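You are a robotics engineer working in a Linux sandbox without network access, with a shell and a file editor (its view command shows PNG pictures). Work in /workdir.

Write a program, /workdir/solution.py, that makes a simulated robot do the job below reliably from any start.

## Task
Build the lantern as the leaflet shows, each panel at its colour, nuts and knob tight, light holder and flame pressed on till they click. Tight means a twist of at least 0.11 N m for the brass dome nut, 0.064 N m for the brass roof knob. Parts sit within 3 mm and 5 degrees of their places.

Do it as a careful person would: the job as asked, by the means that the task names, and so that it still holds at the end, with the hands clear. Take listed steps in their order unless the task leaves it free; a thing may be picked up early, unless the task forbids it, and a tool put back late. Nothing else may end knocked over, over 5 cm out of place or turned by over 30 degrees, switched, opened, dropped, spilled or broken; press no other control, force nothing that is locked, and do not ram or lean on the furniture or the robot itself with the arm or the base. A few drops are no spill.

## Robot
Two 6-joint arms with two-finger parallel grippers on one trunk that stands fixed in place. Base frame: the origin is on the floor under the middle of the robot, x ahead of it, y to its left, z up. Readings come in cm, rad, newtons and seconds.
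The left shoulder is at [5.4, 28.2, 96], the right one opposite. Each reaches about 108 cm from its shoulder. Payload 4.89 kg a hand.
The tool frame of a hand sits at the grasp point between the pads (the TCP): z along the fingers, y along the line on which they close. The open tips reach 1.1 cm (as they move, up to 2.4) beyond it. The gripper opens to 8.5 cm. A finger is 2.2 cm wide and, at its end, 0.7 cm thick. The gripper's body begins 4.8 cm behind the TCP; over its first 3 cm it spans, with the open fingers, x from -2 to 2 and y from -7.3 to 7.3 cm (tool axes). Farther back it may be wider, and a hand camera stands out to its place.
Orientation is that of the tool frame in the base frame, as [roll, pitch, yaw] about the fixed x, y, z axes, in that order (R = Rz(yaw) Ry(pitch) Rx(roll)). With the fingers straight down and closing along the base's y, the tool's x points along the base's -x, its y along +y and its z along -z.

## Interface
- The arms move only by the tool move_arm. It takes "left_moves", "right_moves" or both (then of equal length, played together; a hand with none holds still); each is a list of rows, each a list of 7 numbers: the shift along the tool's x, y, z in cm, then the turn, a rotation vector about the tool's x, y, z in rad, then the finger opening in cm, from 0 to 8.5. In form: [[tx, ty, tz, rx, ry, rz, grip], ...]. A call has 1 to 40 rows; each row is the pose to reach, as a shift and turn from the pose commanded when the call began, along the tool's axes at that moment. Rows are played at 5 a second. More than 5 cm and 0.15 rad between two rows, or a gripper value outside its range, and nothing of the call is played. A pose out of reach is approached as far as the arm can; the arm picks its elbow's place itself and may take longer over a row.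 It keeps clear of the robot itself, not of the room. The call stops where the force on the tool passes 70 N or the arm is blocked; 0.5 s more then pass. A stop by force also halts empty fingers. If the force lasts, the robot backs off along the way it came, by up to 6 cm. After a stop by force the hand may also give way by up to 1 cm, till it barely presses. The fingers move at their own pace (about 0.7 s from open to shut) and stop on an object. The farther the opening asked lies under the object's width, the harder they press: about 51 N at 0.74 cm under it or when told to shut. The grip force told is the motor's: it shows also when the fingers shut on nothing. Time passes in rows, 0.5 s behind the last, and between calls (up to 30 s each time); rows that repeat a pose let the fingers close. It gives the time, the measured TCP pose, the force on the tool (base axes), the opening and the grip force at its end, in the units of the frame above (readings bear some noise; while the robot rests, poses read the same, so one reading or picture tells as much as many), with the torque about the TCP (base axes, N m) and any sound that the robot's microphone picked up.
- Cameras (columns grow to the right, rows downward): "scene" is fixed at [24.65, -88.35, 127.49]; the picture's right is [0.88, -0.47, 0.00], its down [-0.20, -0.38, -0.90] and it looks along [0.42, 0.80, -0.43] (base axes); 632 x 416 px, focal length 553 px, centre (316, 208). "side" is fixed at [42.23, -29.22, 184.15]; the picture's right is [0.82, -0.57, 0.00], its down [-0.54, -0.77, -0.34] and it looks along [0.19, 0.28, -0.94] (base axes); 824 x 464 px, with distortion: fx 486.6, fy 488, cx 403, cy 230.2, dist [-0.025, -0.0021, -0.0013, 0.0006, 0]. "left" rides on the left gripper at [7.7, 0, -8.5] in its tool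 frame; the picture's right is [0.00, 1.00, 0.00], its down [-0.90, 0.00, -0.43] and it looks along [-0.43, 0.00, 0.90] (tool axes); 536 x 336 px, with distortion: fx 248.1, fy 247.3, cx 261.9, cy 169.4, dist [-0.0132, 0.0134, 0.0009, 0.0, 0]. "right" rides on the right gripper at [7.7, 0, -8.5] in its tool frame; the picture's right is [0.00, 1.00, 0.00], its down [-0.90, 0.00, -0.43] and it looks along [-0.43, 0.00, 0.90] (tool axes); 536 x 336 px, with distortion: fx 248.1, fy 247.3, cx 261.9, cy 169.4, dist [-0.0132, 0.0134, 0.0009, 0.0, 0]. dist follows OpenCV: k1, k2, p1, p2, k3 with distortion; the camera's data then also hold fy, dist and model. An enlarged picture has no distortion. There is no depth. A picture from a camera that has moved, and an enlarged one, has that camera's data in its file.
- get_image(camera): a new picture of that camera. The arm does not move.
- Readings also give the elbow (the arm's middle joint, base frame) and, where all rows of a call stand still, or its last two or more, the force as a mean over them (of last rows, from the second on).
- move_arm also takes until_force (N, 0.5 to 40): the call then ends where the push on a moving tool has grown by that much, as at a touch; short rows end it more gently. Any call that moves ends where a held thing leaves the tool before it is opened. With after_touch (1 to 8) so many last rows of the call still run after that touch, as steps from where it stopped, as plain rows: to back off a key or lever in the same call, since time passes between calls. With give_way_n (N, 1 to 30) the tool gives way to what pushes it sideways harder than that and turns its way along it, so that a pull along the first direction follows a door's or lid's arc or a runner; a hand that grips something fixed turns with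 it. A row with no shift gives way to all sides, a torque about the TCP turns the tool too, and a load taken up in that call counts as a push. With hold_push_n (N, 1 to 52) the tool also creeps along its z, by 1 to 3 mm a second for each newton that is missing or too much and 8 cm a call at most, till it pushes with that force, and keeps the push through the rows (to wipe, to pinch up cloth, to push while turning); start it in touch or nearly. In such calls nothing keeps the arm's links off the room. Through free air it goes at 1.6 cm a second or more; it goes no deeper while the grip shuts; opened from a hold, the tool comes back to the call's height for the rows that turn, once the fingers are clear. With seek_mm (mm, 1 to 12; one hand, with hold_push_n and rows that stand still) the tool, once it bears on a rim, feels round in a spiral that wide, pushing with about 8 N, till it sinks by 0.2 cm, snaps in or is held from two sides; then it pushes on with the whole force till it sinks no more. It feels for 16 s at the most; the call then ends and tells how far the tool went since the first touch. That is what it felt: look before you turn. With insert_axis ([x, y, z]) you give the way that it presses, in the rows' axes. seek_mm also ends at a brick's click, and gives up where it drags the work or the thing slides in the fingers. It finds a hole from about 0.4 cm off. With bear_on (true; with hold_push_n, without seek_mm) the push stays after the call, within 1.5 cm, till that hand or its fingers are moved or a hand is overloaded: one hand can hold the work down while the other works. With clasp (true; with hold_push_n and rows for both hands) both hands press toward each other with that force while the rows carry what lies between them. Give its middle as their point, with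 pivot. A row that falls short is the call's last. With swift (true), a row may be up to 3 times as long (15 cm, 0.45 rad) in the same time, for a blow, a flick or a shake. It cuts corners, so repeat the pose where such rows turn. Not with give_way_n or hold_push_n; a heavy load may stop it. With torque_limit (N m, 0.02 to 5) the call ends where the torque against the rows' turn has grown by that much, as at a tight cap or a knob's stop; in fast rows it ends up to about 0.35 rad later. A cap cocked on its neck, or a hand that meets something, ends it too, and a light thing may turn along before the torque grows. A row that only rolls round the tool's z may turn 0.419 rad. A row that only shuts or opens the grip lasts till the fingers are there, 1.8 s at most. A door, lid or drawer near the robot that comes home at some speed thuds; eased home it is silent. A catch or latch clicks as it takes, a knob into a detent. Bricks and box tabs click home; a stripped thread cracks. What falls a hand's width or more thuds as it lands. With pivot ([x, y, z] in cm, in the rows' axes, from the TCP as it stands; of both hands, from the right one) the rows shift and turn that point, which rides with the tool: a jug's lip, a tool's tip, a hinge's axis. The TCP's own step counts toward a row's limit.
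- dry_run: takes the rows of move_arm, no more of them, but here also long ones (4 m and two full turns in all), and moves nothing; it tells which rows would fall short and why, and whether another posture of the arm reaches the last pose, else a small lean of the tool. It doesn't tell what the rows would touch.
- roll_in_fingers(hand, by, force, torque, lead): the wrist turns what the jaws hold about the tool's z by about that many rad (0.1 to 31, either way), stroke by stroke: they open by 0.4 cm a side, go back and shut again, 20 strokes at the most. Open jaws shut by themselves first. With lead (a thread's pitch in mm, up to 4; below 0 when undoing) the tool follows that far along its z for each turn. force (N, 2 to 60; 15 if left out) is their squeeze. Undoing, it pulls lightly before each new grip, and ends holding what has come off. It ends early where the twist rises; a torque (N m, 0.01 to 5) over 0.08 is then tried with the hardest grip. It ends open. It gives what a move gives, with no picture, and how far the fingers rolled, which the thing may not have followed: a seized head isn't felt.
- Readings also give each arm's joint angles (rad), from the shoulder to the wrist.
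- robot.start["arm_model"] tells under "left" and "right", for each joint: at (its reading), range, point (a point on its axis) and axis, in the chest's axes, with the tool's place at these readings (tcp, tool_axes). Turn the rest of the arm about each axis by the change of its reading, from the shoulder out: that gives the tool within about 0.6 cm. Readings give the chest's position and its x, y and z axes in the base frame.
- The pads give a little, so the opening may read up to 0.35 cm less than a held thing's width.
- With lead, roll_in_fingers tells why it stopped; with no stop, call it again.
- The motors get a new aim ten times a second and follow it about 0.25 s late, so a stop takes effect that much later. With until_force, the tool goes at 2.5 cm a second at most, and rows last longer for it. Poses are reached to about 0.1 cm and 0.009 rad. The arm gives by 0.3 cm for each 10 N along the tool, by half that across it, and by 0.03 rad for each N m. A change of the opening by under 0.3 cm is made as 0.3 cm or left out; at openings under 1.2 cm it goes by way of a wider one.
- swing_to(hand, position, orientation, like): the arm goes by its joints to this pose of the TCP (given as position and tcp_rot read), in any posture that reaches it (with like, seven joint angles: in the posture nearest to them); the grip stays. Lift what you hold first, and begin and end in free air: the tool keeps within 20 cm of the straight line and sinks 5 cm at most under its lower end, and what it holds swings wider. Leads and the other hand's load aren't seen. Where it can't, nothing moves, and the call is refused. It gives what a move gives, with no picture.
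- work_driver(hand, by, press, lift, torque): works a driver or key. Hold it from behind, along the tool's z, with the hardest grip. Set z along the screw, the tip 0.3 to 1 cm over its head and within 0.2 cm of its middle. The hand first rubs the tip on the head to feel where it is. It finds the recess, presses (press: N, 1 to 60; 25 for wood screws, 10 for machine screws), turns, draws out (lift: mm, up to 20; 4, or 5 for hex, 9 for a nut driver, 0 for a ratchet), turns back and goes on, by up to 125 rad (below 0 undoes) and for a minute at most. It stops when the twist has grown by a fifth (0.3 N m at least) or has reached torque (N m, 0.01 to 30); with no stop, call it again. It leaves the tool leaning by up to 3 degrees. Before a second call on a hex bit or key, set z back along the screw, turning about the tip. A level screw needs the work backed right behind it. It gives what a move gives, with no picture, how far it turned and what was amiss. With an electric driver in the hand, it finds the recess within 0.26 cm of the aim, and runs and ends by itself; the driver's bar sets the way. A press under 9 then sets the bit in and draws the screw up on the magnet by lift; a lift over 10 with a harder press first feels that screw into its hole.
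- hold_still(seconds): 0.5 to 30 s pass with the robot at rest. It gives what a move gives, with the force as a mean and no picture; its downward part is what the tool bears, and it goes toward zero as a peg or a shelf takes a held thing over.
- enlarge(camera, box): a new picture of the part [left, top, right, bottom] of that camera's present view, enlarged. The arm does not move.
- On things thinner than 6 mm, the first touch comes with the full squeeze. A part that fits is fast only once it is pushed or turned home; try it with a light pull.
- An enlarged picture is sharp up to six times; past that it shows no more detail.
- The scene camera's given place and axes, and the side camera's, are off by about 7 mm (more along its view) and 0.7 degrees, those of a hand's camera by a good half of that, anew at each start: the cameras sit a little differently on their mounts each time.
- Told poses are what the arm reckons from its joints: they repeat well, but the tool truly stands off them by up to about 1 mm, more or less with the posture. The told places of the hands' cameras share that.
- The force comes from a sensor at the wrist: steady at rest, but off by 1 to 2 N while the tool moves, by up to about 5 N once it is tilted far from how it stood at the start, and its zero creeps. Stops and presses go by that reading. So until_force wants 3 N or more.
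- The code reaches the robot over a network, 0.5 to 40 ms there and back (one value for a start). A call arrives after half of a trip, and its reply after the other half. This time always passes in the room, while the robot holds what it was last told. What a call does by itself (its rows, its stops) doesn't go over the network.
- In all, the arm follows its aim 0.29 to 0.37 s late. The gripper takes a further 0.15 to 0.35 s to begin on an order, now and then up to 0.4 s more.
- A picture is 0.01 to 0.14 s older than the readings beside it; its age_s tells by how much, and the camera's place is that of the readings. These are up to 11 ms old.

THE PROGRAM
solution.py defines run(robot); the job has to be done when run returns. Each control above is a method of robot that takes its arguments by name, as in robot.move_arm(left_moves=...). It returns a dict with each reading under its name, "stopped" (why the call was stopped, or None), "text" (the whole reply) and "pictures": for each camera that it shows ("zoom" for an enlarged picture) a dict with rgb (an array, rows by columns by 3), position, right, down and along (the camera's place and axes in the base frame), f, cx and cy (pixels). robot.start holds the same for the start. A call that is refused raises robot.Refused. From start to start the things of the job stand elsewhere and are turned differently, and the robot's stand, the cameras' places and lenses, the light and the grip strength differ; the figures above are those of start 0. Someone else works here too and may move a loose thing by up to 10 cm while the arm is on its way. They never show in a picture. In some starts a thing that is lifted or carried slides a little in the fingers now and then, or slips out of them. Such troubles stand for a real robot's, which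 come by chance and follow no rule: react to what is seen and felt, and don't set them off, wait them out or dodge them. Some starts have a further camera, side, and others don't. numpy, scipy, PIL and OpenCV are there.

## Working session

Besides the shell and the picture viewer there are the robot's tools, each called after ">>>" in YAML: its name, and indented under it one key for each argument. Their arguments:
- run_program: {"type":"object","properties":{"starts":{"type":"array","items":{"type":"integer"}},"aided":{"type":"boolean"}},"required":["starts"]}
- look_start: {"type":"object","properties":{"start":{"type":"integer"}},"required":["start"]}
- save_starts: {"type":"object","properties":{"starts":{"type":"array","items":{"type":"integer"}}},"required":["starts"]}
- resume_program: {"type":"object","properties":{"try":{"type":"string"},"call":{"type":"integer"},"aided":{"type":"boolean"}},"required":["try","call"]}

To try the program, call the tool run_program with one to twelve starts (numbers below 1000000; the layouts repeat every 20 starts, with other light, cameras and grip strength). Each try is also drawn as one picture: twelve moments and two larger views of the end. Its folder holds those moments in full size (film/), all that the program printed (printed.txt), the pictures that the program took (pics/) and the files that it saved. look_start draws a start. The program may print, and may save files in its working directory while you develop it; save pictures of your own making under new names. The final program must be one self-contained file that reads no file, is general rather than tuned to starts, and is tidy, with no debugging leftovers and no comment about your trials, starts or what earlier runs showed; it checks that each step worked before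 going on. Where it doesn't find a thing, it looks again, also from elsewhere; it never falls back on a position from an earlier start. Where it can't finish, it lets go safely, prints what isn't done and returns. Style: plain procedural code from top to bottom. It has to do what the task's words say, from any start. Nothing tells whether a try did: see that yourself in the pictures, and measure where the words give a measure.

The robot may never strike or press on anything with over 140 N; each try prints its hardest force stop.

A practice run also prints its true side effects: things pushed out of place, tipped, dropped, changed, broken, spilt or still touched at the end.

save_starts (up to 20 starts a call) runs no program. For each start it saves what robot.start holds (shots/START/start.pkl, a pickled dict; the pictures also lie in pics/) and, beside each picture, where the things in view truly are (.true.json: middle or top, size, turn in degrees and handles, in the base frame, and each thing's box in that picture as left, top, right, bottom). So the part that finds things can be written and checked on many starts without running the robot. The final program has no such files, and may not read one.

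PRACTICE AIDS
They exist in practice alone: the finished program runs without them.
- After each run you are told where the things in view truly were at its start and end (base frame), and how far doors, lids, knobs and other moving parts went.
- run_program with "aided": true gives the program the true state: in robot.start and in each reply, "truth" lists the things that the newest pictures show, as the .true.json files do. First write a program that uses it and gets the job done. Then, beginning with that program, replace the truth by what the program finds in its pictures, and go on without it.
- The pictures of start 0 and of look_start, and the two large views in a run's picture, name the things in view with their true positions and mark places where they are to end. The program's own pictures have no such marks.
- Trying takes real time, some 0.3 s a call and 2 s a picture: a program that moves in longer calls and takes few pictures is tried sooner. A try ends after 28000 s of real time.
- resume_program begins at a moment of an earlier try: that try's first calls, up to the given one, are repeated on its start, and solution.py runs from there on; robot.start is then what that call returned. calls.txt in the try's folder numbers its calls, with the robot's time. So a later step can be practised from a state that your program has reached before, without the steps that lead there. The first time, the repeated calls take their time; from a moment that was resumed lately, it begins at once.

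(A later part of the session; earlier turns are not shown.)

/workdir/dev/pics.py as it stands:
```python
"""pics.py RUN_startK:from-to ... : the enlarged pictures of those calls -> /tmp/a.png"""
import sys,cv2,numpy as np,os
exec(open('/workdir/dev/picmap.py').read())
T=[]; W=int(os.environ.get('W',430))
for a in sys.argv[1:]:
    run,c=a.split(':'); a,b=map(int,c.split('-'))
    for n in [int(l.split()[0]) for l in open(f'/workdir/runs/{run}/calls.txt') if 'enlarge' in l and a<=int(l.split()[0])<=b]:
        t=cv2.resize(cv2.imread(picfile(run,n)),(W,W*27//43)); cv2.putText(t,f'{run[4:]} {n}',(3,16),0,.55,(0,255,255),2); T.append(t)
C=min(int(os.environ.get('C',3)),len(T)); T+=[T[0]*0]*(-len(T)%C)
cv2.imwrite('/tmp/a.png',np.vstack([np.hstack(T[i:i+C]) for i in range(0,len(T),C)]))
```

View /workdir/runs/031_start104/film.png

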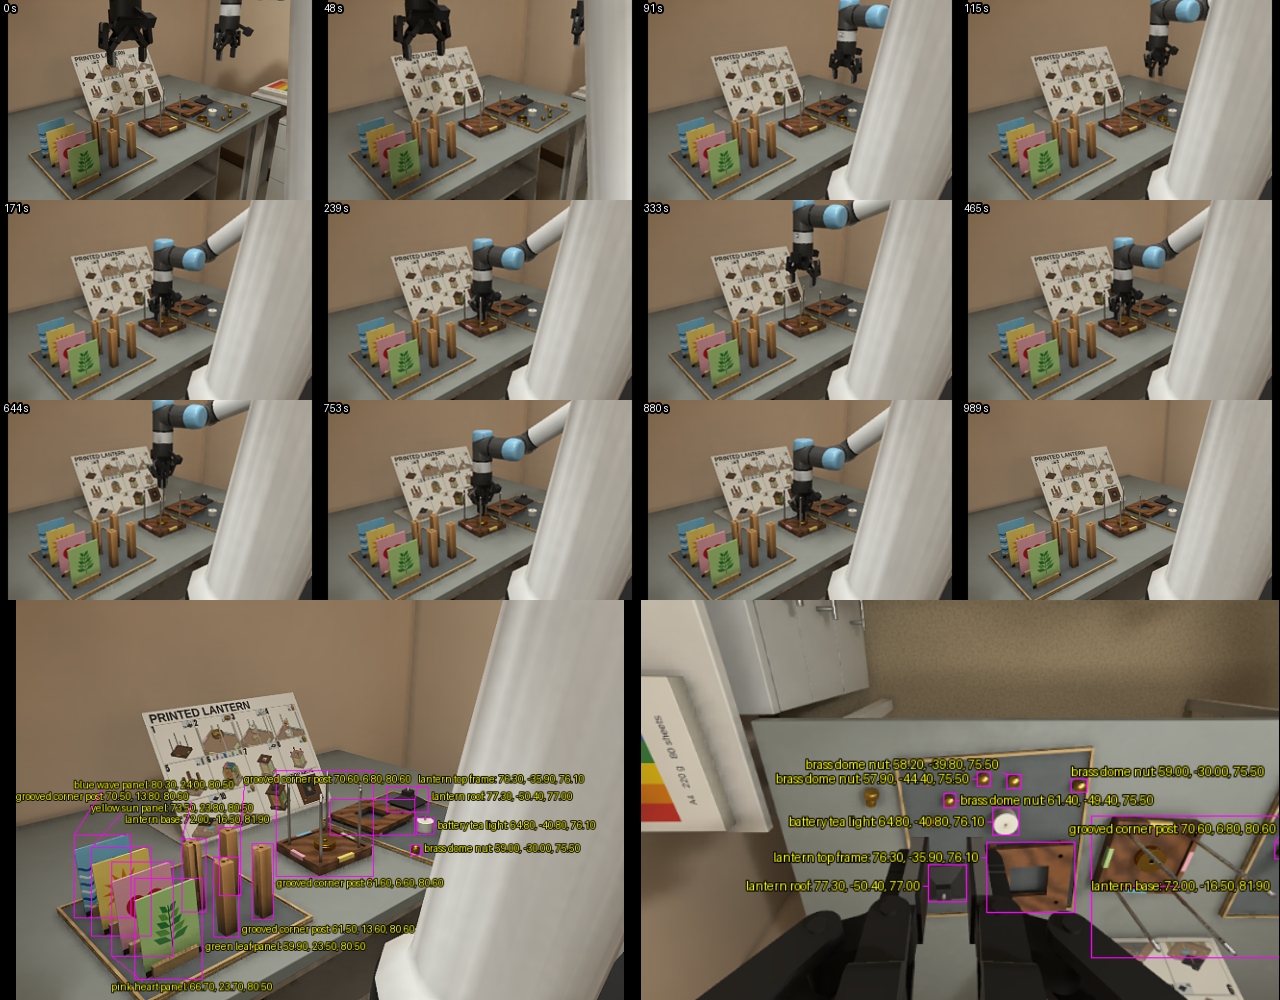

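View /workdir/runs/031_start106/film.png

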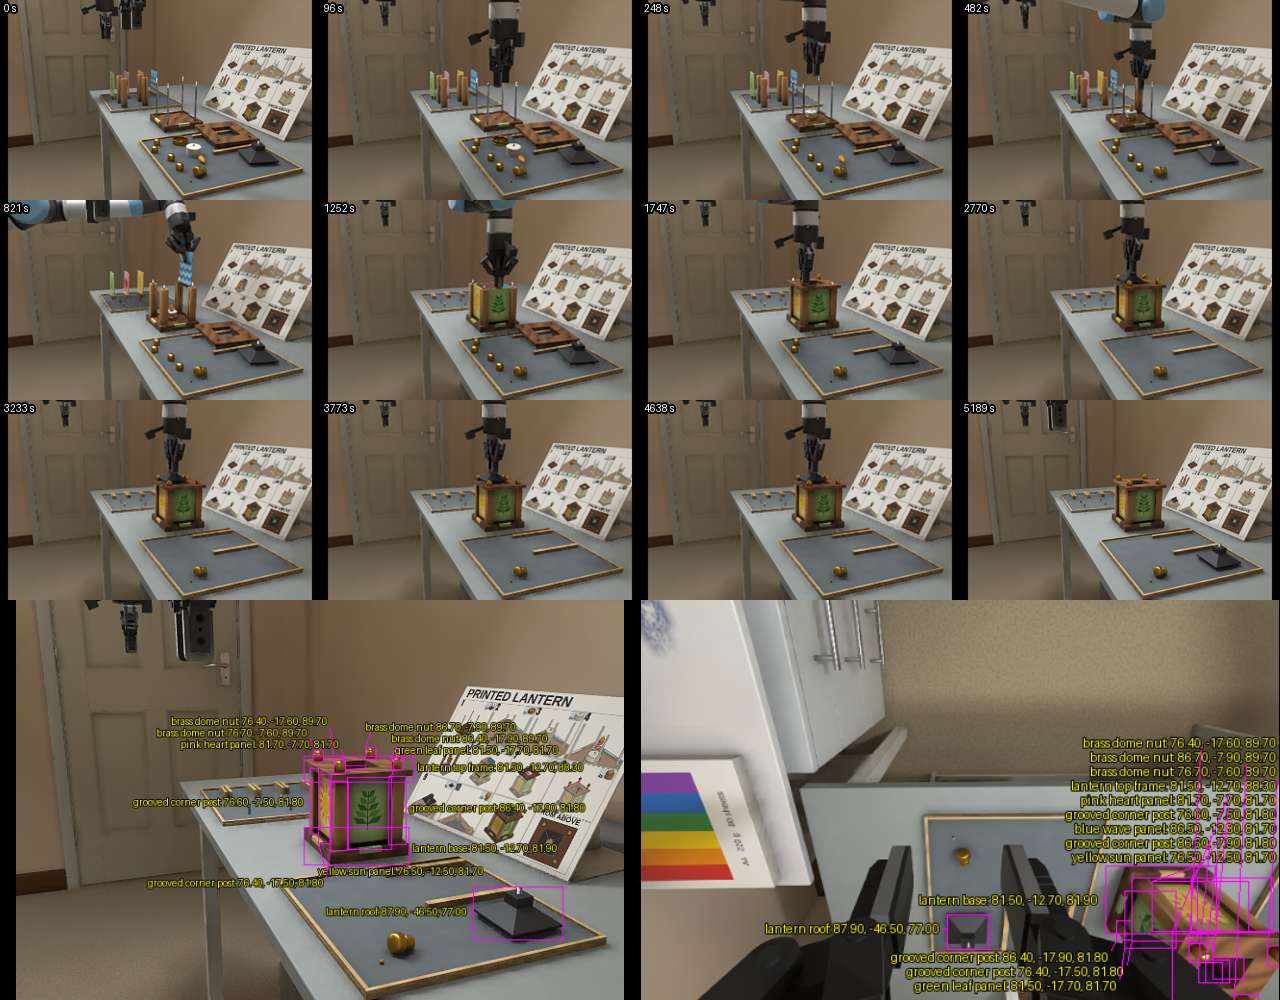

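```bash
cd /workdir && cat src/parts.py; cat dev/pics.py; cat runs/031_start106/printed.txt
```

```text
# ---------------------------------------------------------------- the parts
# A model is a list of (surface, convex pieces, pieces that hide them); z runs up from the part's foot.

TABLE, TRAY = 74.0, 74.6                                    # about where things stand
GROUND = (TABLE + TRAY) / 2
BASE_FLOOR, ROD_TOP, POST_HEIGHT, PANEL_HEIGHT, STRIP_HEIGHT = 1.8, 15.7, 12.0, 11.9, 0.9
POST_TOP = BASE_FLOOR + POST_HEIGHT
FRAME_TOP = POST_TOP + 1.0
ROOF_FOOT = FRAME_TOP - 0.74
CORNERS = [vec(5, 5, 0), vec(5, -5, 0), vec(-5, 5, 0), vec(-5, -5, 0)]
SIDES = {'blue': 0.0, 'pink': QUARTER, 'yellow': np.pi, 'green': -QUARTER}      # where each colour's tab faces
RODS = [lathe([(0.3, BASE_FLOOR), (0.3, ROD_TOP)], c, 8) for c in CORNERS]


def turned(piece, a):
    return piece @ rz(a).T


RIM = [turned(box((6.2, 7.0), 7.0, (0.4, 2.25)), a) for a in SIDES.values()]


def standing(turns=1, span=2 * np.pi):
    return [frame(R=rz(a)) for a in np.arange(turns) * span / turns]


def part_models():
    tab = np.r_[box((6.22, 7.03), 2.0, (2.25, 2.25)), box((7.03, 7.03), 2.0, (1.5, 1.5))]
    top = (POST_HEIGHT, POST_HEIGHT)
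    notches = [box((0.5, 1.3), 0.3, top), box(0.3, (-1.3, -0.5), top)]
    models = {
        'base': [('wood', [box(7, 7, (0.4, 2.22))], RODS)] + [(c, [turned(tab, a)], RODS) for c, a in SIDES.items()],
        'holder': [('brass', [lathe([(2.26, 1.3)])], []), ('hole', [lathe([(0.47, 0.3)], sides=16)], [])],
        'light': [('white', [lathe([(1.9, 0), (1.9, 2.3), (1.82, 2.38)])], [])],
        'flame': [('orange', [lathe([(0.62, 0), (0.62, 0.85), (0.65, 1.25), (0.4, 2.0), (0.05, 2.6)], sides=16)], [])],
        'rod': [('steel', [lathe([(0.26, -1.2), (0.26, -0.06), (0.205, 0)], sides=24)], [lathe([(0.4, -1.5), (0.4, -1.0)], sides=8)])],
        'post': [('wood', [box(1.1, 1.1, (0, POST_HEIGHT))], notches),
                 ('hole', [lathe([(0.32, POST_HEIGHT)], sides=16), box((0.59, 1.1), 0.21, top),
                           box(0.21, (-1.1, -0.59), top)], [box((1, 1.3), 0.4, top), box(0.4, (-1.3, -1), top)])],
        'top': [('wood', [box(7, 7, (0, 1))], [])],
        'frame': [('wood', [turned(box((3.19, 7), (-7, 3.19), (0, 1)), a) for a in SIDES.values()], []),
                  ('hole', [lathe([(0.35, 1)], c, 16) for c in CORNERS], [])],
        'nut': [('brass', [lathe([(0.876, 0), (0.876, 1.15), (0.75, 1.52), (0.4, 1.72), (0.05, 1.8)], sides=24)], [])],
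        'roof': [('black', [np.r_[box(3.69, 3.69, (0.74, 0.98)), box(1.18, 1.18, (2.75, 2.75))],
                            box(1.18, 1.18, (2.75, 3.96))], [])],
        'knob': [('brass', [lathe([(0.76, 0), (0.76, 1.06)], sides=24),
                            lathe([(0.7, 1.15), (1.1, 1.5), (1.1, 2.4), (0.9, 2.7), (0.55, 2.85)], sides=24)], [])]}
    models.update({colour: [(colour, [box(0.15, 4.3, (STRIP_HEIGHT, PANEL_HEIGHT))], [])] for colour in SIDES})
    return models


MODELS = part_models()
UNSEEN = {'holder': [lathe([(2.25, 0), (2.25, 1.38)])], 'roof': [box(3.1, 3.1, (0, 0.74)), lathe([(0.28, 3.96), (0.28, 4.85)], sides=8)],
          'light': [lathe([(0.25, 2.38), (0.25, 3.05)], sides=8)],
          **dict.fromkeys(SIDES, [box(0.15, 4.3, (0, STRIP_HEIGHT))])}      # pieces whose outline is of no use


def pieces_of(kind):
    return [piece for _, pieces, _ in MODELS[kind] for piece in pieces] + UNSEEN.get(kind, [])


def corners_of(kind):
    return np.concatenate(pieces_of(kind))


def middle(kind, T):
    points = corners_of(kind)
    return apply(T, (points.min(0) + points.max(0)) / 2)


def size_of(kind):
    return norm(np.ptp(corners_of(kind), axis=0)) / 2


def lowest(kind, T):
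    return apply(T, corners_of(kind))[:, 2].min()


def turned_over(kind, T):
    """The pose, end for end, in which the part shows about the same outline as at T."""
    z = np.concatenate(MODELS[kind][0][1])[:, 2]
    return T @ frame((z.min() + z.max()) * UP, np.diag([1.0, -1.0, -1.0]))


def lying(kind, tilts=(0.0,), turns=16, span=2 * np.pi, spin=0.0):
    """Poses of a part on its side, its head raised by each of the tilts."""
    tipped = [rot([0, QUARTER - tilt, 0]) @ rot([spin, 0, 0]) for tilt in tilts]
    return [T @ frame(-(corners_of(kind) @ R.T)[:, 2].min() * UP, R) for R in tipped for T in standing(turns, span)]


# How parts are laid out, how else they may lie after a fall, and how they may lean on something.
STANDING = {'base': standing(36), 'top': standing(12, QUARTER), 'frame': standing(12, QUARTER), 'post': standing(6, QUARTER),
            'roof': standing(9, QUARTER), **{kind: standing() for kind in ('holder', 'light', 'flame', 'nut', 'knob')},
            **{colour: [frame(R=rz(QUARTER)) @ T for T in standing(24, np.pi)] for colour in SIDES}}
LYING = {'flame': lying('flame', [-0.1]), 'nut': lying('nut', turns=12), 'knob': lying('knob', [0.19])}
FALLEN = {'light': lying('light', (0, -1.22), 12), 'post': lying('post', [0], 20, np.pi), 'roof': lying('roof', [-0.75], 24),
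          'knob': lying('knob', [-QUARTER], 1), **{colour: lying(colour, [0], 20, np.pi) for colour in SIDES}}
ON_EDGE = {colour: lying(colour, [QUARTER], 24, np.pi, QUARTER) for colour in SIDES}
PROPPED = {'post': lying('post', (0.25, 0.5, 0.8, 1.1, 1.35), 32),
           **{colour: [T for spin in (0, QUARTER) for T in lying(colour, (0.3, 0.6, 0.9, 1.25), 30, spin=spin)] for colour in SIDES}}
GRAIN = {'base': 0.35, 'top': 0.3, 'frame': 0.25, 'roof': 0.3, 'holder': 0.2, 'light': 0.2, 'post': 0.2, 'nut': 0.12,
         'knob': 0.12, 'flame': 0.12, **dict.fromkeys(SIDES, 0.3)}      # the detail at which each part is searched for
Trying again at 2487 s, as the roof does not go in.
Trying again at 2634 s, as the roof does not go in.
Trying again at 2784 s, as the roof does not go in.
Trying again at 3018 s, as the roof does not go in.
Trying again at 3180 s, as the roof does not go in.
Trying again at 3343 s, as the roof does not go in.
Trying again at 3552 s, as the roof does not go in.
Trying again at 3713 s, as the roof does not go in.
Trying again at 3898 s, as the roof does not go in.
Trying again at 4082 s, as the roof does not go in.
Trying again at 4211 s, as the roof does not go in.
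Trying again at 4376 s, as the roof does not go in.
Trying again at 4590 s, as the roof does not go in.
Trying again at 4745 s, as the roof does not go in.
Trying again at 4920 s, as the roof does not go in.
Stopped: the roof does not go in. Not done: roof, knob.cat: dev/pics.py: No such file or directory
```

```bash
cd /workdir && ls -la . dev | head -120; cmp solution.py old/final_a.py; cmp solution.py runs/031_start104/solution.py; ls runs/031_start104/pics | head -20; cat runs/031_start104/pics/004_zoom.json
```

```text
.:
total 240
drwxr-xr-x  10 agent agent   4096 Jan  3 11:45 .
drwxr-xr-x  22 root  root    4096 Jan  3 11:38 ..
drwxr-xr-x   2 agent agent   4096 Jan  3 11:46 __pycache__
-rwxr-xr-x   1 agent agent    353 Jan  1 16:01 build.sh
drwxr-xr-x   2 agent agent   4096 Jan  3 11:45 dev
-rw-r--r--   1 agent agent   1063 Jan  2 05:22 drops.py
-rw-r--r--   1 agent agent    788 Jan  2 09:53 lastex.py
-rw-r--r--   1 agent agent   1205 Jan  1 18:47 lg.py
-rw-r--r--   1 agent agent    624 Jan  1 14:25 mont.py
-rw-r--r--   1 agent agent   1216 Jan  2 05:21 nutlog.py
drwxr-xr-x  11 agent agent   4096 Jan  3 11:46 old
-rw-r--r--   1 agent agent    673 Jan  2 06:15 pecks.py
drwxr-xr-x   2 agent agent   4096 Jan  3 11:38 pics
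-rwxr-xr-x   1 agent agent    265 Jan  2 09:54 pl.sh
-rw-r--r--   1 agent agent    759 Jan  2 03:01 resume.py
drwxr-xr-x 170 agent agent   4096 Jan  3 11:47 runs
drwxr-xr-x  22 agent agent   4096 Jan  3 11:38 shots
-rw-r--r--   1 agent agent    873 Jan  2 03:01 show.py
-rw-r--r--   1 agent agent   7434 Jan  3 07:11 smoke.py
-rw-r--r--   1 agent agent 101398 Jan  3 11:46 solution.py
drwxr-xr-x   2 agent agent   4096 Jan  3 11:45 src
drwxr-xr-x   3 agent agent   4096 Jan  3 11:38 start0
-rw-r--r--   1 agent agent    604 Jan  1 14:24 tab.py
-rw-r--r--   1 agent agent  30010 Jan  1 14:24 tab.txt
-rw-r--r--   1 agent agent    566 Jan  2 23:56 tr.py

dev:
total 176
drwxr-xr-x  2 agent agent 4096 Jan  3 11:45 .
drwxr-xr-x 10 agent agent 4096 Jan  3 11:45 ..
-rw-r--r--  1 agent agent  889 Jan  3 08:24 clear.py
-rw-r--r--  1 agent agent 1077 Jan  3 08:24 d1.py
-rw-r--r--  1 agent agent  429 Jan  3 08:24 ed.py
-rw-r--r--  1 agent agent 1227 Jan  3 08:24 g1.py
-rw-r--r--  1 agent agent 1190 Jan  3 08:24 g2.py
-rw-r--r--  1 agent agent 3292 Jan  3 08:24 g3.py
-rw-r--r--  1 agent agent 1430 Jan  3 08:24 idtest.py
-rw-r--r--  1 agent agent  782 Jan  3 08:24 kin.py
-rw-r--r--  1 agent agent 3669 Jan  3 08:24 lib.py
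-rw-r--r--  1 agent agent  191 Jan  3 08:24 m1.py
-rw-r--r--  1 agent agent  312 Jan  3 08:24 m2.py
-rw-r--r--  1 agent agent 1172 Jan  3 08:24 m3.py
-rw-r--r--  1 agent agent 1083 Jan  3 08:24 m4.py
-rw-r--r--  1 agent agent  316 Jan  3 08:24 picmap.py
-rw-r--r--  1 agent agent 1203 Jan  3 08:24 plantest.py
-rw-r--r--  1 agent agent 1655 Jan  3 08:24 pset.py
-rw-r--r--  1 agent agent 1334 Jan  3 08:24 rests.py
-rw-r--r--  1 agent agent 1169 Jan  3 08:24 t1.py
-rw-r--r--  1 agent agent  912 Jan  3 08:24 t2.py
-rw-r--r--  1 agent agent  488 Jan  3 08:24 t_arm.py
-rw-r--r--  1 agent agent 1016 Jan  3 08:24 t_cal.py
-rw-r--r--  1 agent agent 1272 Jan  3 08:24 t_inbase.py
-rw-r--r--  1 agent agent  484 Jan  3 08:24 t_lean.py
-rw-r--r--  1 agent agent  593 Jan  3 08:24 t_n.py
-rw-r--r--  1 agent agent  875 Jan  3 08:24 t_nut.py
-rw-r--r--  1 agent agent  745 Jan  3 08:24 t_nut2.py
-rw-r--r--  1 agent agent 2459 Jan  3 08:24 t_nut3.py
-rw-r--r--  1 agent agent 1475 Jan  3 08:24 t_reach.py
-rw-r--r--  1 agent agent 1667 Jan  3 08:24 t_reach2.py
-rw-r--r--  1 agent agent 8198 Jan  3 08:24 wrap.py
-rw-r--r--  1 agent agent 4542 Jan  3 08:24 x1.py
-rw-r--r--  1 agent agent 2470 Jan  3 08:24 x2.py
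-rw-r--r--  1 agent agent 1519 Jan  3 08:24 x3.py
-rw-r--r--  1 agent agent 2000 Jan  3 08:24 x4.py
-rw-r--r--  1 agent agent 3843 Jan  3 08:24 x5.py
-rw-r--r--  1 agent agent 6385 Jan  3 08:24 x6.py
-rw-r--r--  1 agent agent 4567 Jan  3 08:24 x7.py
000_left.json
000_left.png
000_right.json
000_right.png
000_scene.json
000_scene.png
000_side.json
000_side.png
004_zoom.json
004_zoom.png
007_zoom.json
007_zoom.png
009_zoom.json
009_zoom.png
012_zoom.json
012_zoom.png
014_zoom.json
014_zoom.png
017_zoom.json
017_zoom.png
{"position": [54.27, -13.98, 118.52], "right": [0.0011, 1.0, -0.0018], "down": [0.9031, -0.0002, 0.4294], "along": [0.4294, -0.0021, -0.9031], "f": 243.4, "cx": 264.5, "cy": 167.5, "age_s": 0.02}
```

```bash
cd /workdir && cat dev/picmap.py dev/lib.py dev/ed.py dev/m4.py resume.py; cat src/detect.py
```

```text
import glob
def picfile(run,n):
    d=(glob.glob(f'/workdir/runs/{run}') or glob.glob(f'/workdir/runs/{run}*'))[0]
    c=[int(l.split()[0]) for l in open(d+'/calls.txt') if 'enlarge' in l]
    f=sorted(glob.glob(d+'/pics/*_zoom.png'),key=lambda x:int(x.split('/')[-1].split('_')[0]))
    return f[c.index(n)-len(c)]
import json,glob,os,pickle,sys
from scipy.optimize import least_squares
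for _f in os.environ.get('PARTS','core motion vision parts detect').split():
    exec(open(f'/workdir/src/{_f}.py').read())
np.set_printoptions(suppress=True,linewidth=180,precision=3)
for c in ('left','right','scene','side'): S['fix',c]=np.eye(4); S['grey',c]=np.float32([4.9,-.04,.01])
exec(open('/workdir/dev/picmap.py').read())
def load(run,n,cam):
    f=picfile(run,n) if run>'006' else glob.glob(f'/workdir/runs/{run}*/pics/{n:03d}_*.png')[0]
    p=json.load(open(f[:-4]+'.json')); p['rgb']=cv2.imread(f)[:,:,::-1].copy()
    return as_view(cam,p)
def draw(view,model,T,up=1):
    im=np.ascontiguousarray(cv2.resize(view['rgb'],None,fx=up,fy=up,interpolation=cv2.INTER_CUBIC).clip(0,255).astype('u1'))
    hands=[apply(inv(T),c) for c in view.get('fingers',[])]
    for name,pieces,covers in model:
        P,N=outline(view,pieces,covers+hands,T)
        for u in (to_pixels(view,apply(T,P))+.5)*up-.5:
            cv2.circle(im,(int(round(u[0]*16)),int(round(u[1]*16))),10,(0,255,255),-1,cv2.LINE_AA,4)
    return im
def sheet(ims,out='/tmp/a.png',cols=3):
    H=max(i.shape[0] for i in ims);W=max(i.shape[1] for i in ims)
    M=np.zeros((H*((len(ims)+cols-1)//cols),W*cols,3),'u1')
    for k,i in enumerate(ims): M[k//cols*H:k//cols*H+i.shape[0],k%cols*W:k%cols*W+i.shape[1]]=i
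    cv2.imwrite(out,M[:,:,::-1])
def geofit(build,g0,views,place,gs,reaches=(.25,.15,.1,.06,.05)):
    """joint fit of geometry and pose: build(g)->model, place(g,view)->T"""
    g=np.array(g0,float); g0=g.copy()
    for reach in reaches:
        obs=[]
        for v in views:
            T=place(g,v)
            for k,(name,pieces,covers) in enumerate(build(g)):
                P,N=outline(v,pieces,covers,T)
                if len(P)<3: continue
                q=apply(T,P);uv=to_pixels(v,q);sc=v['f']/np.median(q[:,2])
                o,s=edge_offsets(v,name,uv,N,max(3,reach*sc)); m=s>0.04
                obs.append((v,k,(uv+N*o[:,None])[m],sc))
        def res(g):
            M=build(g); out=[]
            for v,k,e,sc in obs:
                T=place(g,v); d=[]
                for p in M[k][1]:
                    uv=to_pixels(v,apply(T,p)); pg=uv[hull(uv)]; ed=np.roll(pg,-1,0)-pg
                    n=np.c_[ed[:,1],-ed[:,0]]/(np.linalg.norm(ed,axis=1)[:,None]+1e-9)
                    d.append((e@n.T-(pg*n).sum(1)).max(1))
                out.append(np.min(d,0)/sc/0.02)
            return np.concatenate(out+[(g-g0)/gs])
        r=least_squares(res,g,loss='cauchy',f_scale=max(.5,reach/.1),diff_step=None,max_nfev=15); g=r.x
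    print('inl',np.mean(np.abs(r.fun)<1.25).round(2),'med',(np.median(np.abs(r.fun))*.2).round(3),'mm')
    return g
def views(run,s):
    V=pickle.load(open(glob.glob(f'/workdir/runs/{run}_start{s}/views.pkl')[0],'rb'))
    for k,l in V.items():
        if k!='truth':
            for v in l: v['rgb']=v['rgb'].astype('f4')
    if 'survey' in V: S['grey','right']=table_grey(V['survey']); S['grey','left']=table_grey(V['lsurvey'])
    return V
def true(V,n,k=None):
    l=[frame([*t['centre'][:2],t['foot_top_z'][0]],rz(np.radians(t['yaw']+90))) for t in V['truth'] if n in t['name']]
    return l if k is None else l[k]
def ck(run,name='prep'):
    S.update(pickle.load(open(f'/workdir/runs/{run}/ck_{name}.pkl','rb')))
def lv(run,n,cam='right',w=8.5):
    v=load(run,n,cam); v['tool']=v['told']@inv(S['mount',cam])
    v['fingers']=[apply(inv(eye(v))@v['tool'],p) for p in finger_shapes(w)]; return v
def crop(im,c,r,out=400):
    return cv2.warpAffine(im,np.array([[out/2/r,0,out/2-c[0]*out/2/r],[0,out/2/r,out/2-c[1]*out/2/r]]),(out,out),flags=cv2.INTER_CUBIC)
def sub(f,a,b,n=1):
    p='/workdir/'+(f if '/' in f else 'src/%s.py'%f); s=open(p).read()
    assert s.count(a)>=1,('missing',f,a[:70])
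    assert n==0 or s.count(a)==n,('count',s.count(a),a[:70])
    open(p,'w').write(s.replace(a,b))
def redo(f,start,end,b):
    p='/workdir/'+(f if '/' in f else 'src/%s.py'%f); s=open(p).read()
    i=s.index(start); j=s.index(end,i+1) if end else len(s)
    open(p,'w').write(s[:i]+b+s[j:])

NAMES='prep holder near light flame post0 post1 post2 post3 blue yellow pink green square frame nut0 nut1 nut2 nut3 roof knob'.split()
def job(first,last='knob',skip=(),most=900):
    for name,(_,step,*a) in list(zip(NAMES,JOB))[NAMES.index(first):NAMES.index(last)+1]:
        if name in skip: continue
        CAP[1]=S['now']['time']+most
        try: persist(globals()[step.__name__],*a)
        except (Trouble,StepUp) as e:
            print('GAVE UP',name,e); L('GAVE UP',name,e); CAP[1]=S['now']['time']+300
            if name in('prep','post0','post1','post2','post3','frame'): break
            if name=='holder': skip=(*skip,'near','light','flame')
            if name=='light': skip=(*skip,'flame')
            if name=='roof': skip=(*skip,'knob')
            try: persist(stand_clear)
            except (Trouble,StepUp): break
        checkpoint(name)
    CAP[1]=1e9
    persist(stand_clear)
def main(robot):
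    begin(robot)
    INJECT['rnd'].seed(int(np.asarray(robot.start['pictures']['scene']['rgb'],float).sum()))
    CAP[0]=6000
    job('prep','knob',most=1300)
"""resume.py RUN_startK checkpoint 'python code' -> builds solution.py that restores the checkpoint; prints the call number"""
import sys,glob,zlib,base64,pickle,subprocess
d='/workdir/runs/'+sys.argv[1]
raw=open(f'{d}/ck_{sys.argv[2]}.pkl','rb').read(); S=pickle.loads(raw)
for h in('left','right'):
    v=S['lens',h]; S['lens',h]={k:(x[:,:,:1].astype('u1')*0 if k=='rgb' else x) for k,x in v.items()}
blob=base64.b64encode(zlib.compress(pickle.dumps(S))).decode()
open('/tmp/resume_main.py','w').write(open('/workdir/dev/m3.py').read()+"\n\ndef main(robot):\n    restore(robot,'%s')\n"%blob+''.join('    '+l+'\n' for l in sys.argv[3].split('\n')))
subprocess.run(['/workdir/build.sh','/tmp/resume_main.py']); print('try',d.split('/')[-1],'call',S['calls'])


# ---------------------------------------------------------------- finding parts in a picture

def paint(shape, polygons):
    mask = np.zeros(shape, np.uint8)
    for uv in polygons:
        cv2.fillConvexPoly(mask, np.round(uv[hull(uv)] * 8).astype(np.int32), 1, shift=3)
    return mask


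def seen(view, points):
    """Pixels of these points, and which of them are in the picture and not behind a finger."""
    if 'open' not in view:
        view['open'] = 1 - paint(view['rgb'].shape[:2], [to_pixels(view, piece) for piece in view['fingers']])
        view['open'][[0, -1]] = view['open'][:, [0, -1]] = 0
    uv = project(view, points)
    return uv, sample(view['open'], np.clip(uv, -9, 9999))


def ground(centre, half, grain, z):
    """A level grid of points; columns run along x and rows along y."""
    n = int(half / grain)
    x, y = np.meshgrid(*[c + grain * np.arange(-n, n + 1) for c in centre[:2]])
    return np.dstack([x, y, np.full_like(x, z)])


def table_grey(views):
    """The tints of the bare table, which is the lighter of the common greys in front of the robot."""
    values = []
    for view in views:
        uv, valid = seen(view, ground((72, view['told'][1, 3]), 16, 0.5, TABLE))
        values.append(sample(tints(view), uv)[valid > 0])
    values = np.concatenate(values)
    tint = np.zeros(2)
    for spread in (0.2, 0.1, 0.06):
        greys = values[np.linalg.norm(values[:, 1:] - tint, axis=1) < spread]
        tint = np.median(greys[:, 1:], 0)
    return np.float32([np.percentile(greys[:, 0], 75), *tint])


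def silhouette_scores(view, kind, poses, half):
    """How well the part's silhouette in each of these poses suits the view, for shifts of up to half."""
    grain, lens, centre = GRAIN[kind], eye(view)[:3, 3], middle(kind, poses[0])
    z, n = centre[2], int(half / grain)
    nothing = np.zeros((len(poses), 2 * n + 1, 2 * n + 1), np.float32)

    def flat(piece, T):
        ray = apply(T, piece) - lens
        return (lens[:2] + ray[:, :2] * (z - lens[2]) / np.minimum(ray[:, 2:], -1.0) - centre[:2]) / grain

    extent = np.concatenate([flat(corners_of(kind), T) for T in poses])
    if np.abs(extent).max() > 150:
        return nothing
    low = np.floor(extent.min(0)) - 6
    width, height = (np.ceil(extent.max(0)) + 7 - low).astype(int)
    x, y = np.meshgrid(centre[0] + grain * (low[0] + np.arange(-n, width + n)), centre[1] + grain * (low[1] + np.arange(-n, height + n)))
    uv, valid = seen(view, np.dstack([x, y, np.full_like(x, z)]))
    valid = valid.astype(np.float32)
    layers = []
    for surface, pieces, _ in MODELS[kind]:
        if surface != 'hole':
            value, suits = (sample(image, uv) for image in likeness(view, surface))
            layers.append((pieces, [valid, valid * value, valid * value ** 2, valid * suits]))
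    if layers[0][1][3].sum() * grain ** 2 < 0.15 * size_of(kind) ** 2:
        return nothing

    def means(planes, mask):
        count, *sums = (cv2.matchTemplate(plane, mask.astype(np.float32), cv2.TM_CCORR) for plane in planes)
        return count / max(mask.sum(), 1), *(total / np.maximum(count, 1) for total in sums)

    def score(T, pieces, planes):
        body = paint((height, width), [flat(piece, T) - low for piece in pieces])
        ring = cv2.dilate(body, cv2.getStructuringElement(cv2.MORPH_ELLIPSE, (9, 9))) - body
        (in_view, a, a2, suits), (ring_in_view, b, b2) = means(planes, body), means(planes[:3], ring)
        scatter = np.sqrt(np.maximum(2 * (a2 + b2) - (a + b) ** 2, 0) + 0.3 ** 2)
        return (a - b) / scatter * ramp(suits, 0.1, 0.7) * ramp(np.minimum(in_view, ring_in_view), 0.3, 0.85)

    return np.array([np.mean([score(T, *layer) for layer in layers], 0) for T in poses], np.float32)


def match(views, kind, rests, p, half):
    """Tries the part in each of these rests, with its middle within half of over p. Returns the best (score, pose) pairs."""
    poses = [frame(p - middle(kind, T) * (1, 1, 0)) @ T for T in rests]
    scores = np.mean([silhouette_scores(view, kind, poses, half) for view in views], 0)
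    best, which, n = scores.max(0), scores.argmax(0), len(scores[0]) // 2
    peaks = np.argwhere((best == cv2.dilate(best, np.ones((7, 7), np.uint8))) & (best > 0.25))
    found = [(float(best[i, j]), frame(GRAIN[kind] * vec(j - n, i - n, 0)) @ poses[which[i, j]]) for i, j in peaks]
    return sorted(found, key=lambda f: -f[0])


def detect(view, kind, rests, centre, radius):
    """Where, within radius of centre and on its level, the view seems to show this part; the likeliest first."""
    cell = 8.0 if GRAIN[kind] < 0.25 else 12.0
    cells = ground(centre, radius + cell / 2, cell, centre[2])
    found = [f for c in cells[seen(view, cells)[1] > 0] for f in match([view], kind, rests, c, cell / 2 + 0.5)]
    kept = []
    for score, T in sorted(found, key=lambda f: -f[0]):
        if all(norm(middle(kind, T) - middle(kind, other)) > 10 * GRAIN[kind] for _, other in kept):
            kept.append((score, T))
    return kept


def measure(kind, guess, views, spread, reaches=(0.4, 0.25, 0.15, 0.08, 0.05)):
    """Refines a part's pose; spread gives the expected shifts and turns about its middle. Returns (share, pose)."""
    pivot = frame(middle(kind, guess))
    rest = inv(pivot) @ guess
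    model = [(surface, pieces, covers + S['built'] * (kind == 'base')) for surface, pieces, covers in MODELS[kind]]
    x, share = fit(model, lambda x, view: inv(eye(view)) @ shifted(pivot, x) @ rest, spread, views, reaches)
    return share, shifted(pivot, x) @ rest


def by_notches(T, views):
    """A post's pose, turned by quarters so that its grooves are where its top shows notches."""
    patch, notches, weights = box(0.1, 0.08, (POST_HEIGHT, POST_HEIGHT)), [], []
    spots = np.array([turned(patch + (1.05 if k % 2 else 0.85, 0, 0), k * QUARTER / 2) for k in range(8)])
    for view in views:
        shade = sample(tints(view), project(view, apply(T, spots))).mean(1)
        notches.append(np.minimum(0.5, np.linalg.norm(shade[::2] - np.median(shade[1::2], 0), axis=1)))
        behind = bearing(-apply(inv(T), eye(view)[:3, 3]))      # a rod may hide the side that is turned away
        weights.append(0.02 + (np.abs(wrap(np.arange(4) * QUARTER - behind)) > 0.55))
    notch = np.average(notches, 0, weights)
    return T @ frame(R=rz(QUARTER * np.argmax(notch + np.roll(notch, 1))))


def shows_bore(T, views):
    """Whether what seems a standing nut has its bore upward, which is a deeper gold than the face round it."""
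    def gold(view, radii):
        return np.median(sample(channel(view, 'brass'), project(view, apply(T, lathe([(r, 1.8) for r in radii], sides=12))[None])))

    return np.mean([gold(view, (0.08, 0.2)) - gold(view, (0.45, 0.6)) for view in views]) > 0.12


def gleam(T, views):
    """How brightly the stud shows on what seems a standing roof; a square piece of dark tray has none."""
    shades = [sample(tints(view), project(view, apply(T, ground((0, 0), 0.9, 0.06, 4.4))))[..., 0] for view in views]
    return np.mean([np.percentile(light, 98) - np.median(light) for light in shades])


def by_strip(colour, T, views):
    """A fallen panel's pose, turned end for end if need be, so that its black strip is at the foot."""
    def evidence(P):
        shades = []
        for view in views:
            facing = unit(eye(view)[:3, 3] - P[:3, 3]) @ P[:3, 0]
            uv, valid = seen(view, apply(P, [[(np.copysign(0.15, facing), y, z) for y in np.arange(-4, 4.1, 0.5)] for z in (0.6, 0.3, -0.3)]))
            shades.append(sample(tints(view) - S['grey', view['camera']], uv)[:, valid.all(0) & (abs(facing) > 0.15)] * (1, 2, 2))
        inner, outer, beyond = np.concatenate(shades, 1)
        step = np.linalg.norm(outer - beyond, axis=1) - np.linalg.norm(outer - inner, axis=1)
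        shows = 2 * np.percentile(step, 35) - 0.5 * np.median(inner[:, 0]) if len(step) else 0.5
        return shows + 0.3 * P[2, 2] - 2 * max(0.0, TABLE - 0.1 - lowest(colour, P))

    return max(T, turned_over(colour, T), key=evidence)


def by_near_end(colour, T, views):
    """A held panel's pose, turned end for end if the end toward the camera belies it: at the foot, the strip parts face and rim."""
    for P, is_foot in ((T, False), (turned_over(colour, T), True)):
        gaps = []
        for view in views:
            x, _, z = apply(inv(P), eye(view)[:3, 3])
            uv, valid = seen(view, apply(P, [[(np.copysign(0.15, x), y / 2, h / 10) for y in range(-7, 8)] for h in range(98, 136)]))
            if abs(x) > 3 and z > PANEL_HEIGHT and valid.all(0).sum() > 3:
                suits = sample(likeness(view, colour)[1], uv)[:, valid.all(0)]
                gaps += list((np.minimum(np.maximum.accumulate(suits), np.maximum.accumulate(suits[::-1])[::-1]) - suits).sum(0) / 10)
        if gaps and (np.median(gaps) > 0.4) != is_foot:
            return turned_over(colour, T)
    return T


def agreement(kind, T, views):
    """How well the part's silhouette at T is filled with its colour, and free of it around."""
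    return float(np.mean([max(0.0, silhouette_scores(view, kind, [T], GRAIN[kind] * 1.1).max()) for view in views]))


def room(view, centre, half, own=None):
    """A function that gives, for points near centre, the distance to anything in the view that is not bare top."""
    grain = half / 80
    grid = ground(centre, half, grain, centre[2])
    uv, valid = seen(view, grid)
    light, u, v = cv2.split(sample(tints(view) - S['grey', view['camera']], uv))
    taken = (np.hypot(u, v) > 0.17) | (light > 0.3) | (valid == 0)
    if own is not None:
        mine = paint(view['open'].shape, [project(view, apply(own[1], piece)) for piece in pieces_of(own[0])])
        taken &= cv2.dilate(sample(mine, uv), np.ones((5, 5), np.uint8)) == 0
    taken = cv2.morphologyEx(taken.astype(np.uint8), cv2.MORPH_OPEN, np.ones((2, 2), np.uint8))
    taken |= paint(taken.shape, [(piece - grid[0, 0])[:, :2] / grain for piece in S['things'].values()])      # some are too grey to show
    distance = cv2.distanceTransform(1 - taken, cv2.DIST_L2, 5) - cv2.distanceTransform(taken, cv2.DIST_L2, 5)
    return lambda points: grain * sample(distance, (points[None, :, :2] - grid[0, 0, :2]) / grain)[0]
```

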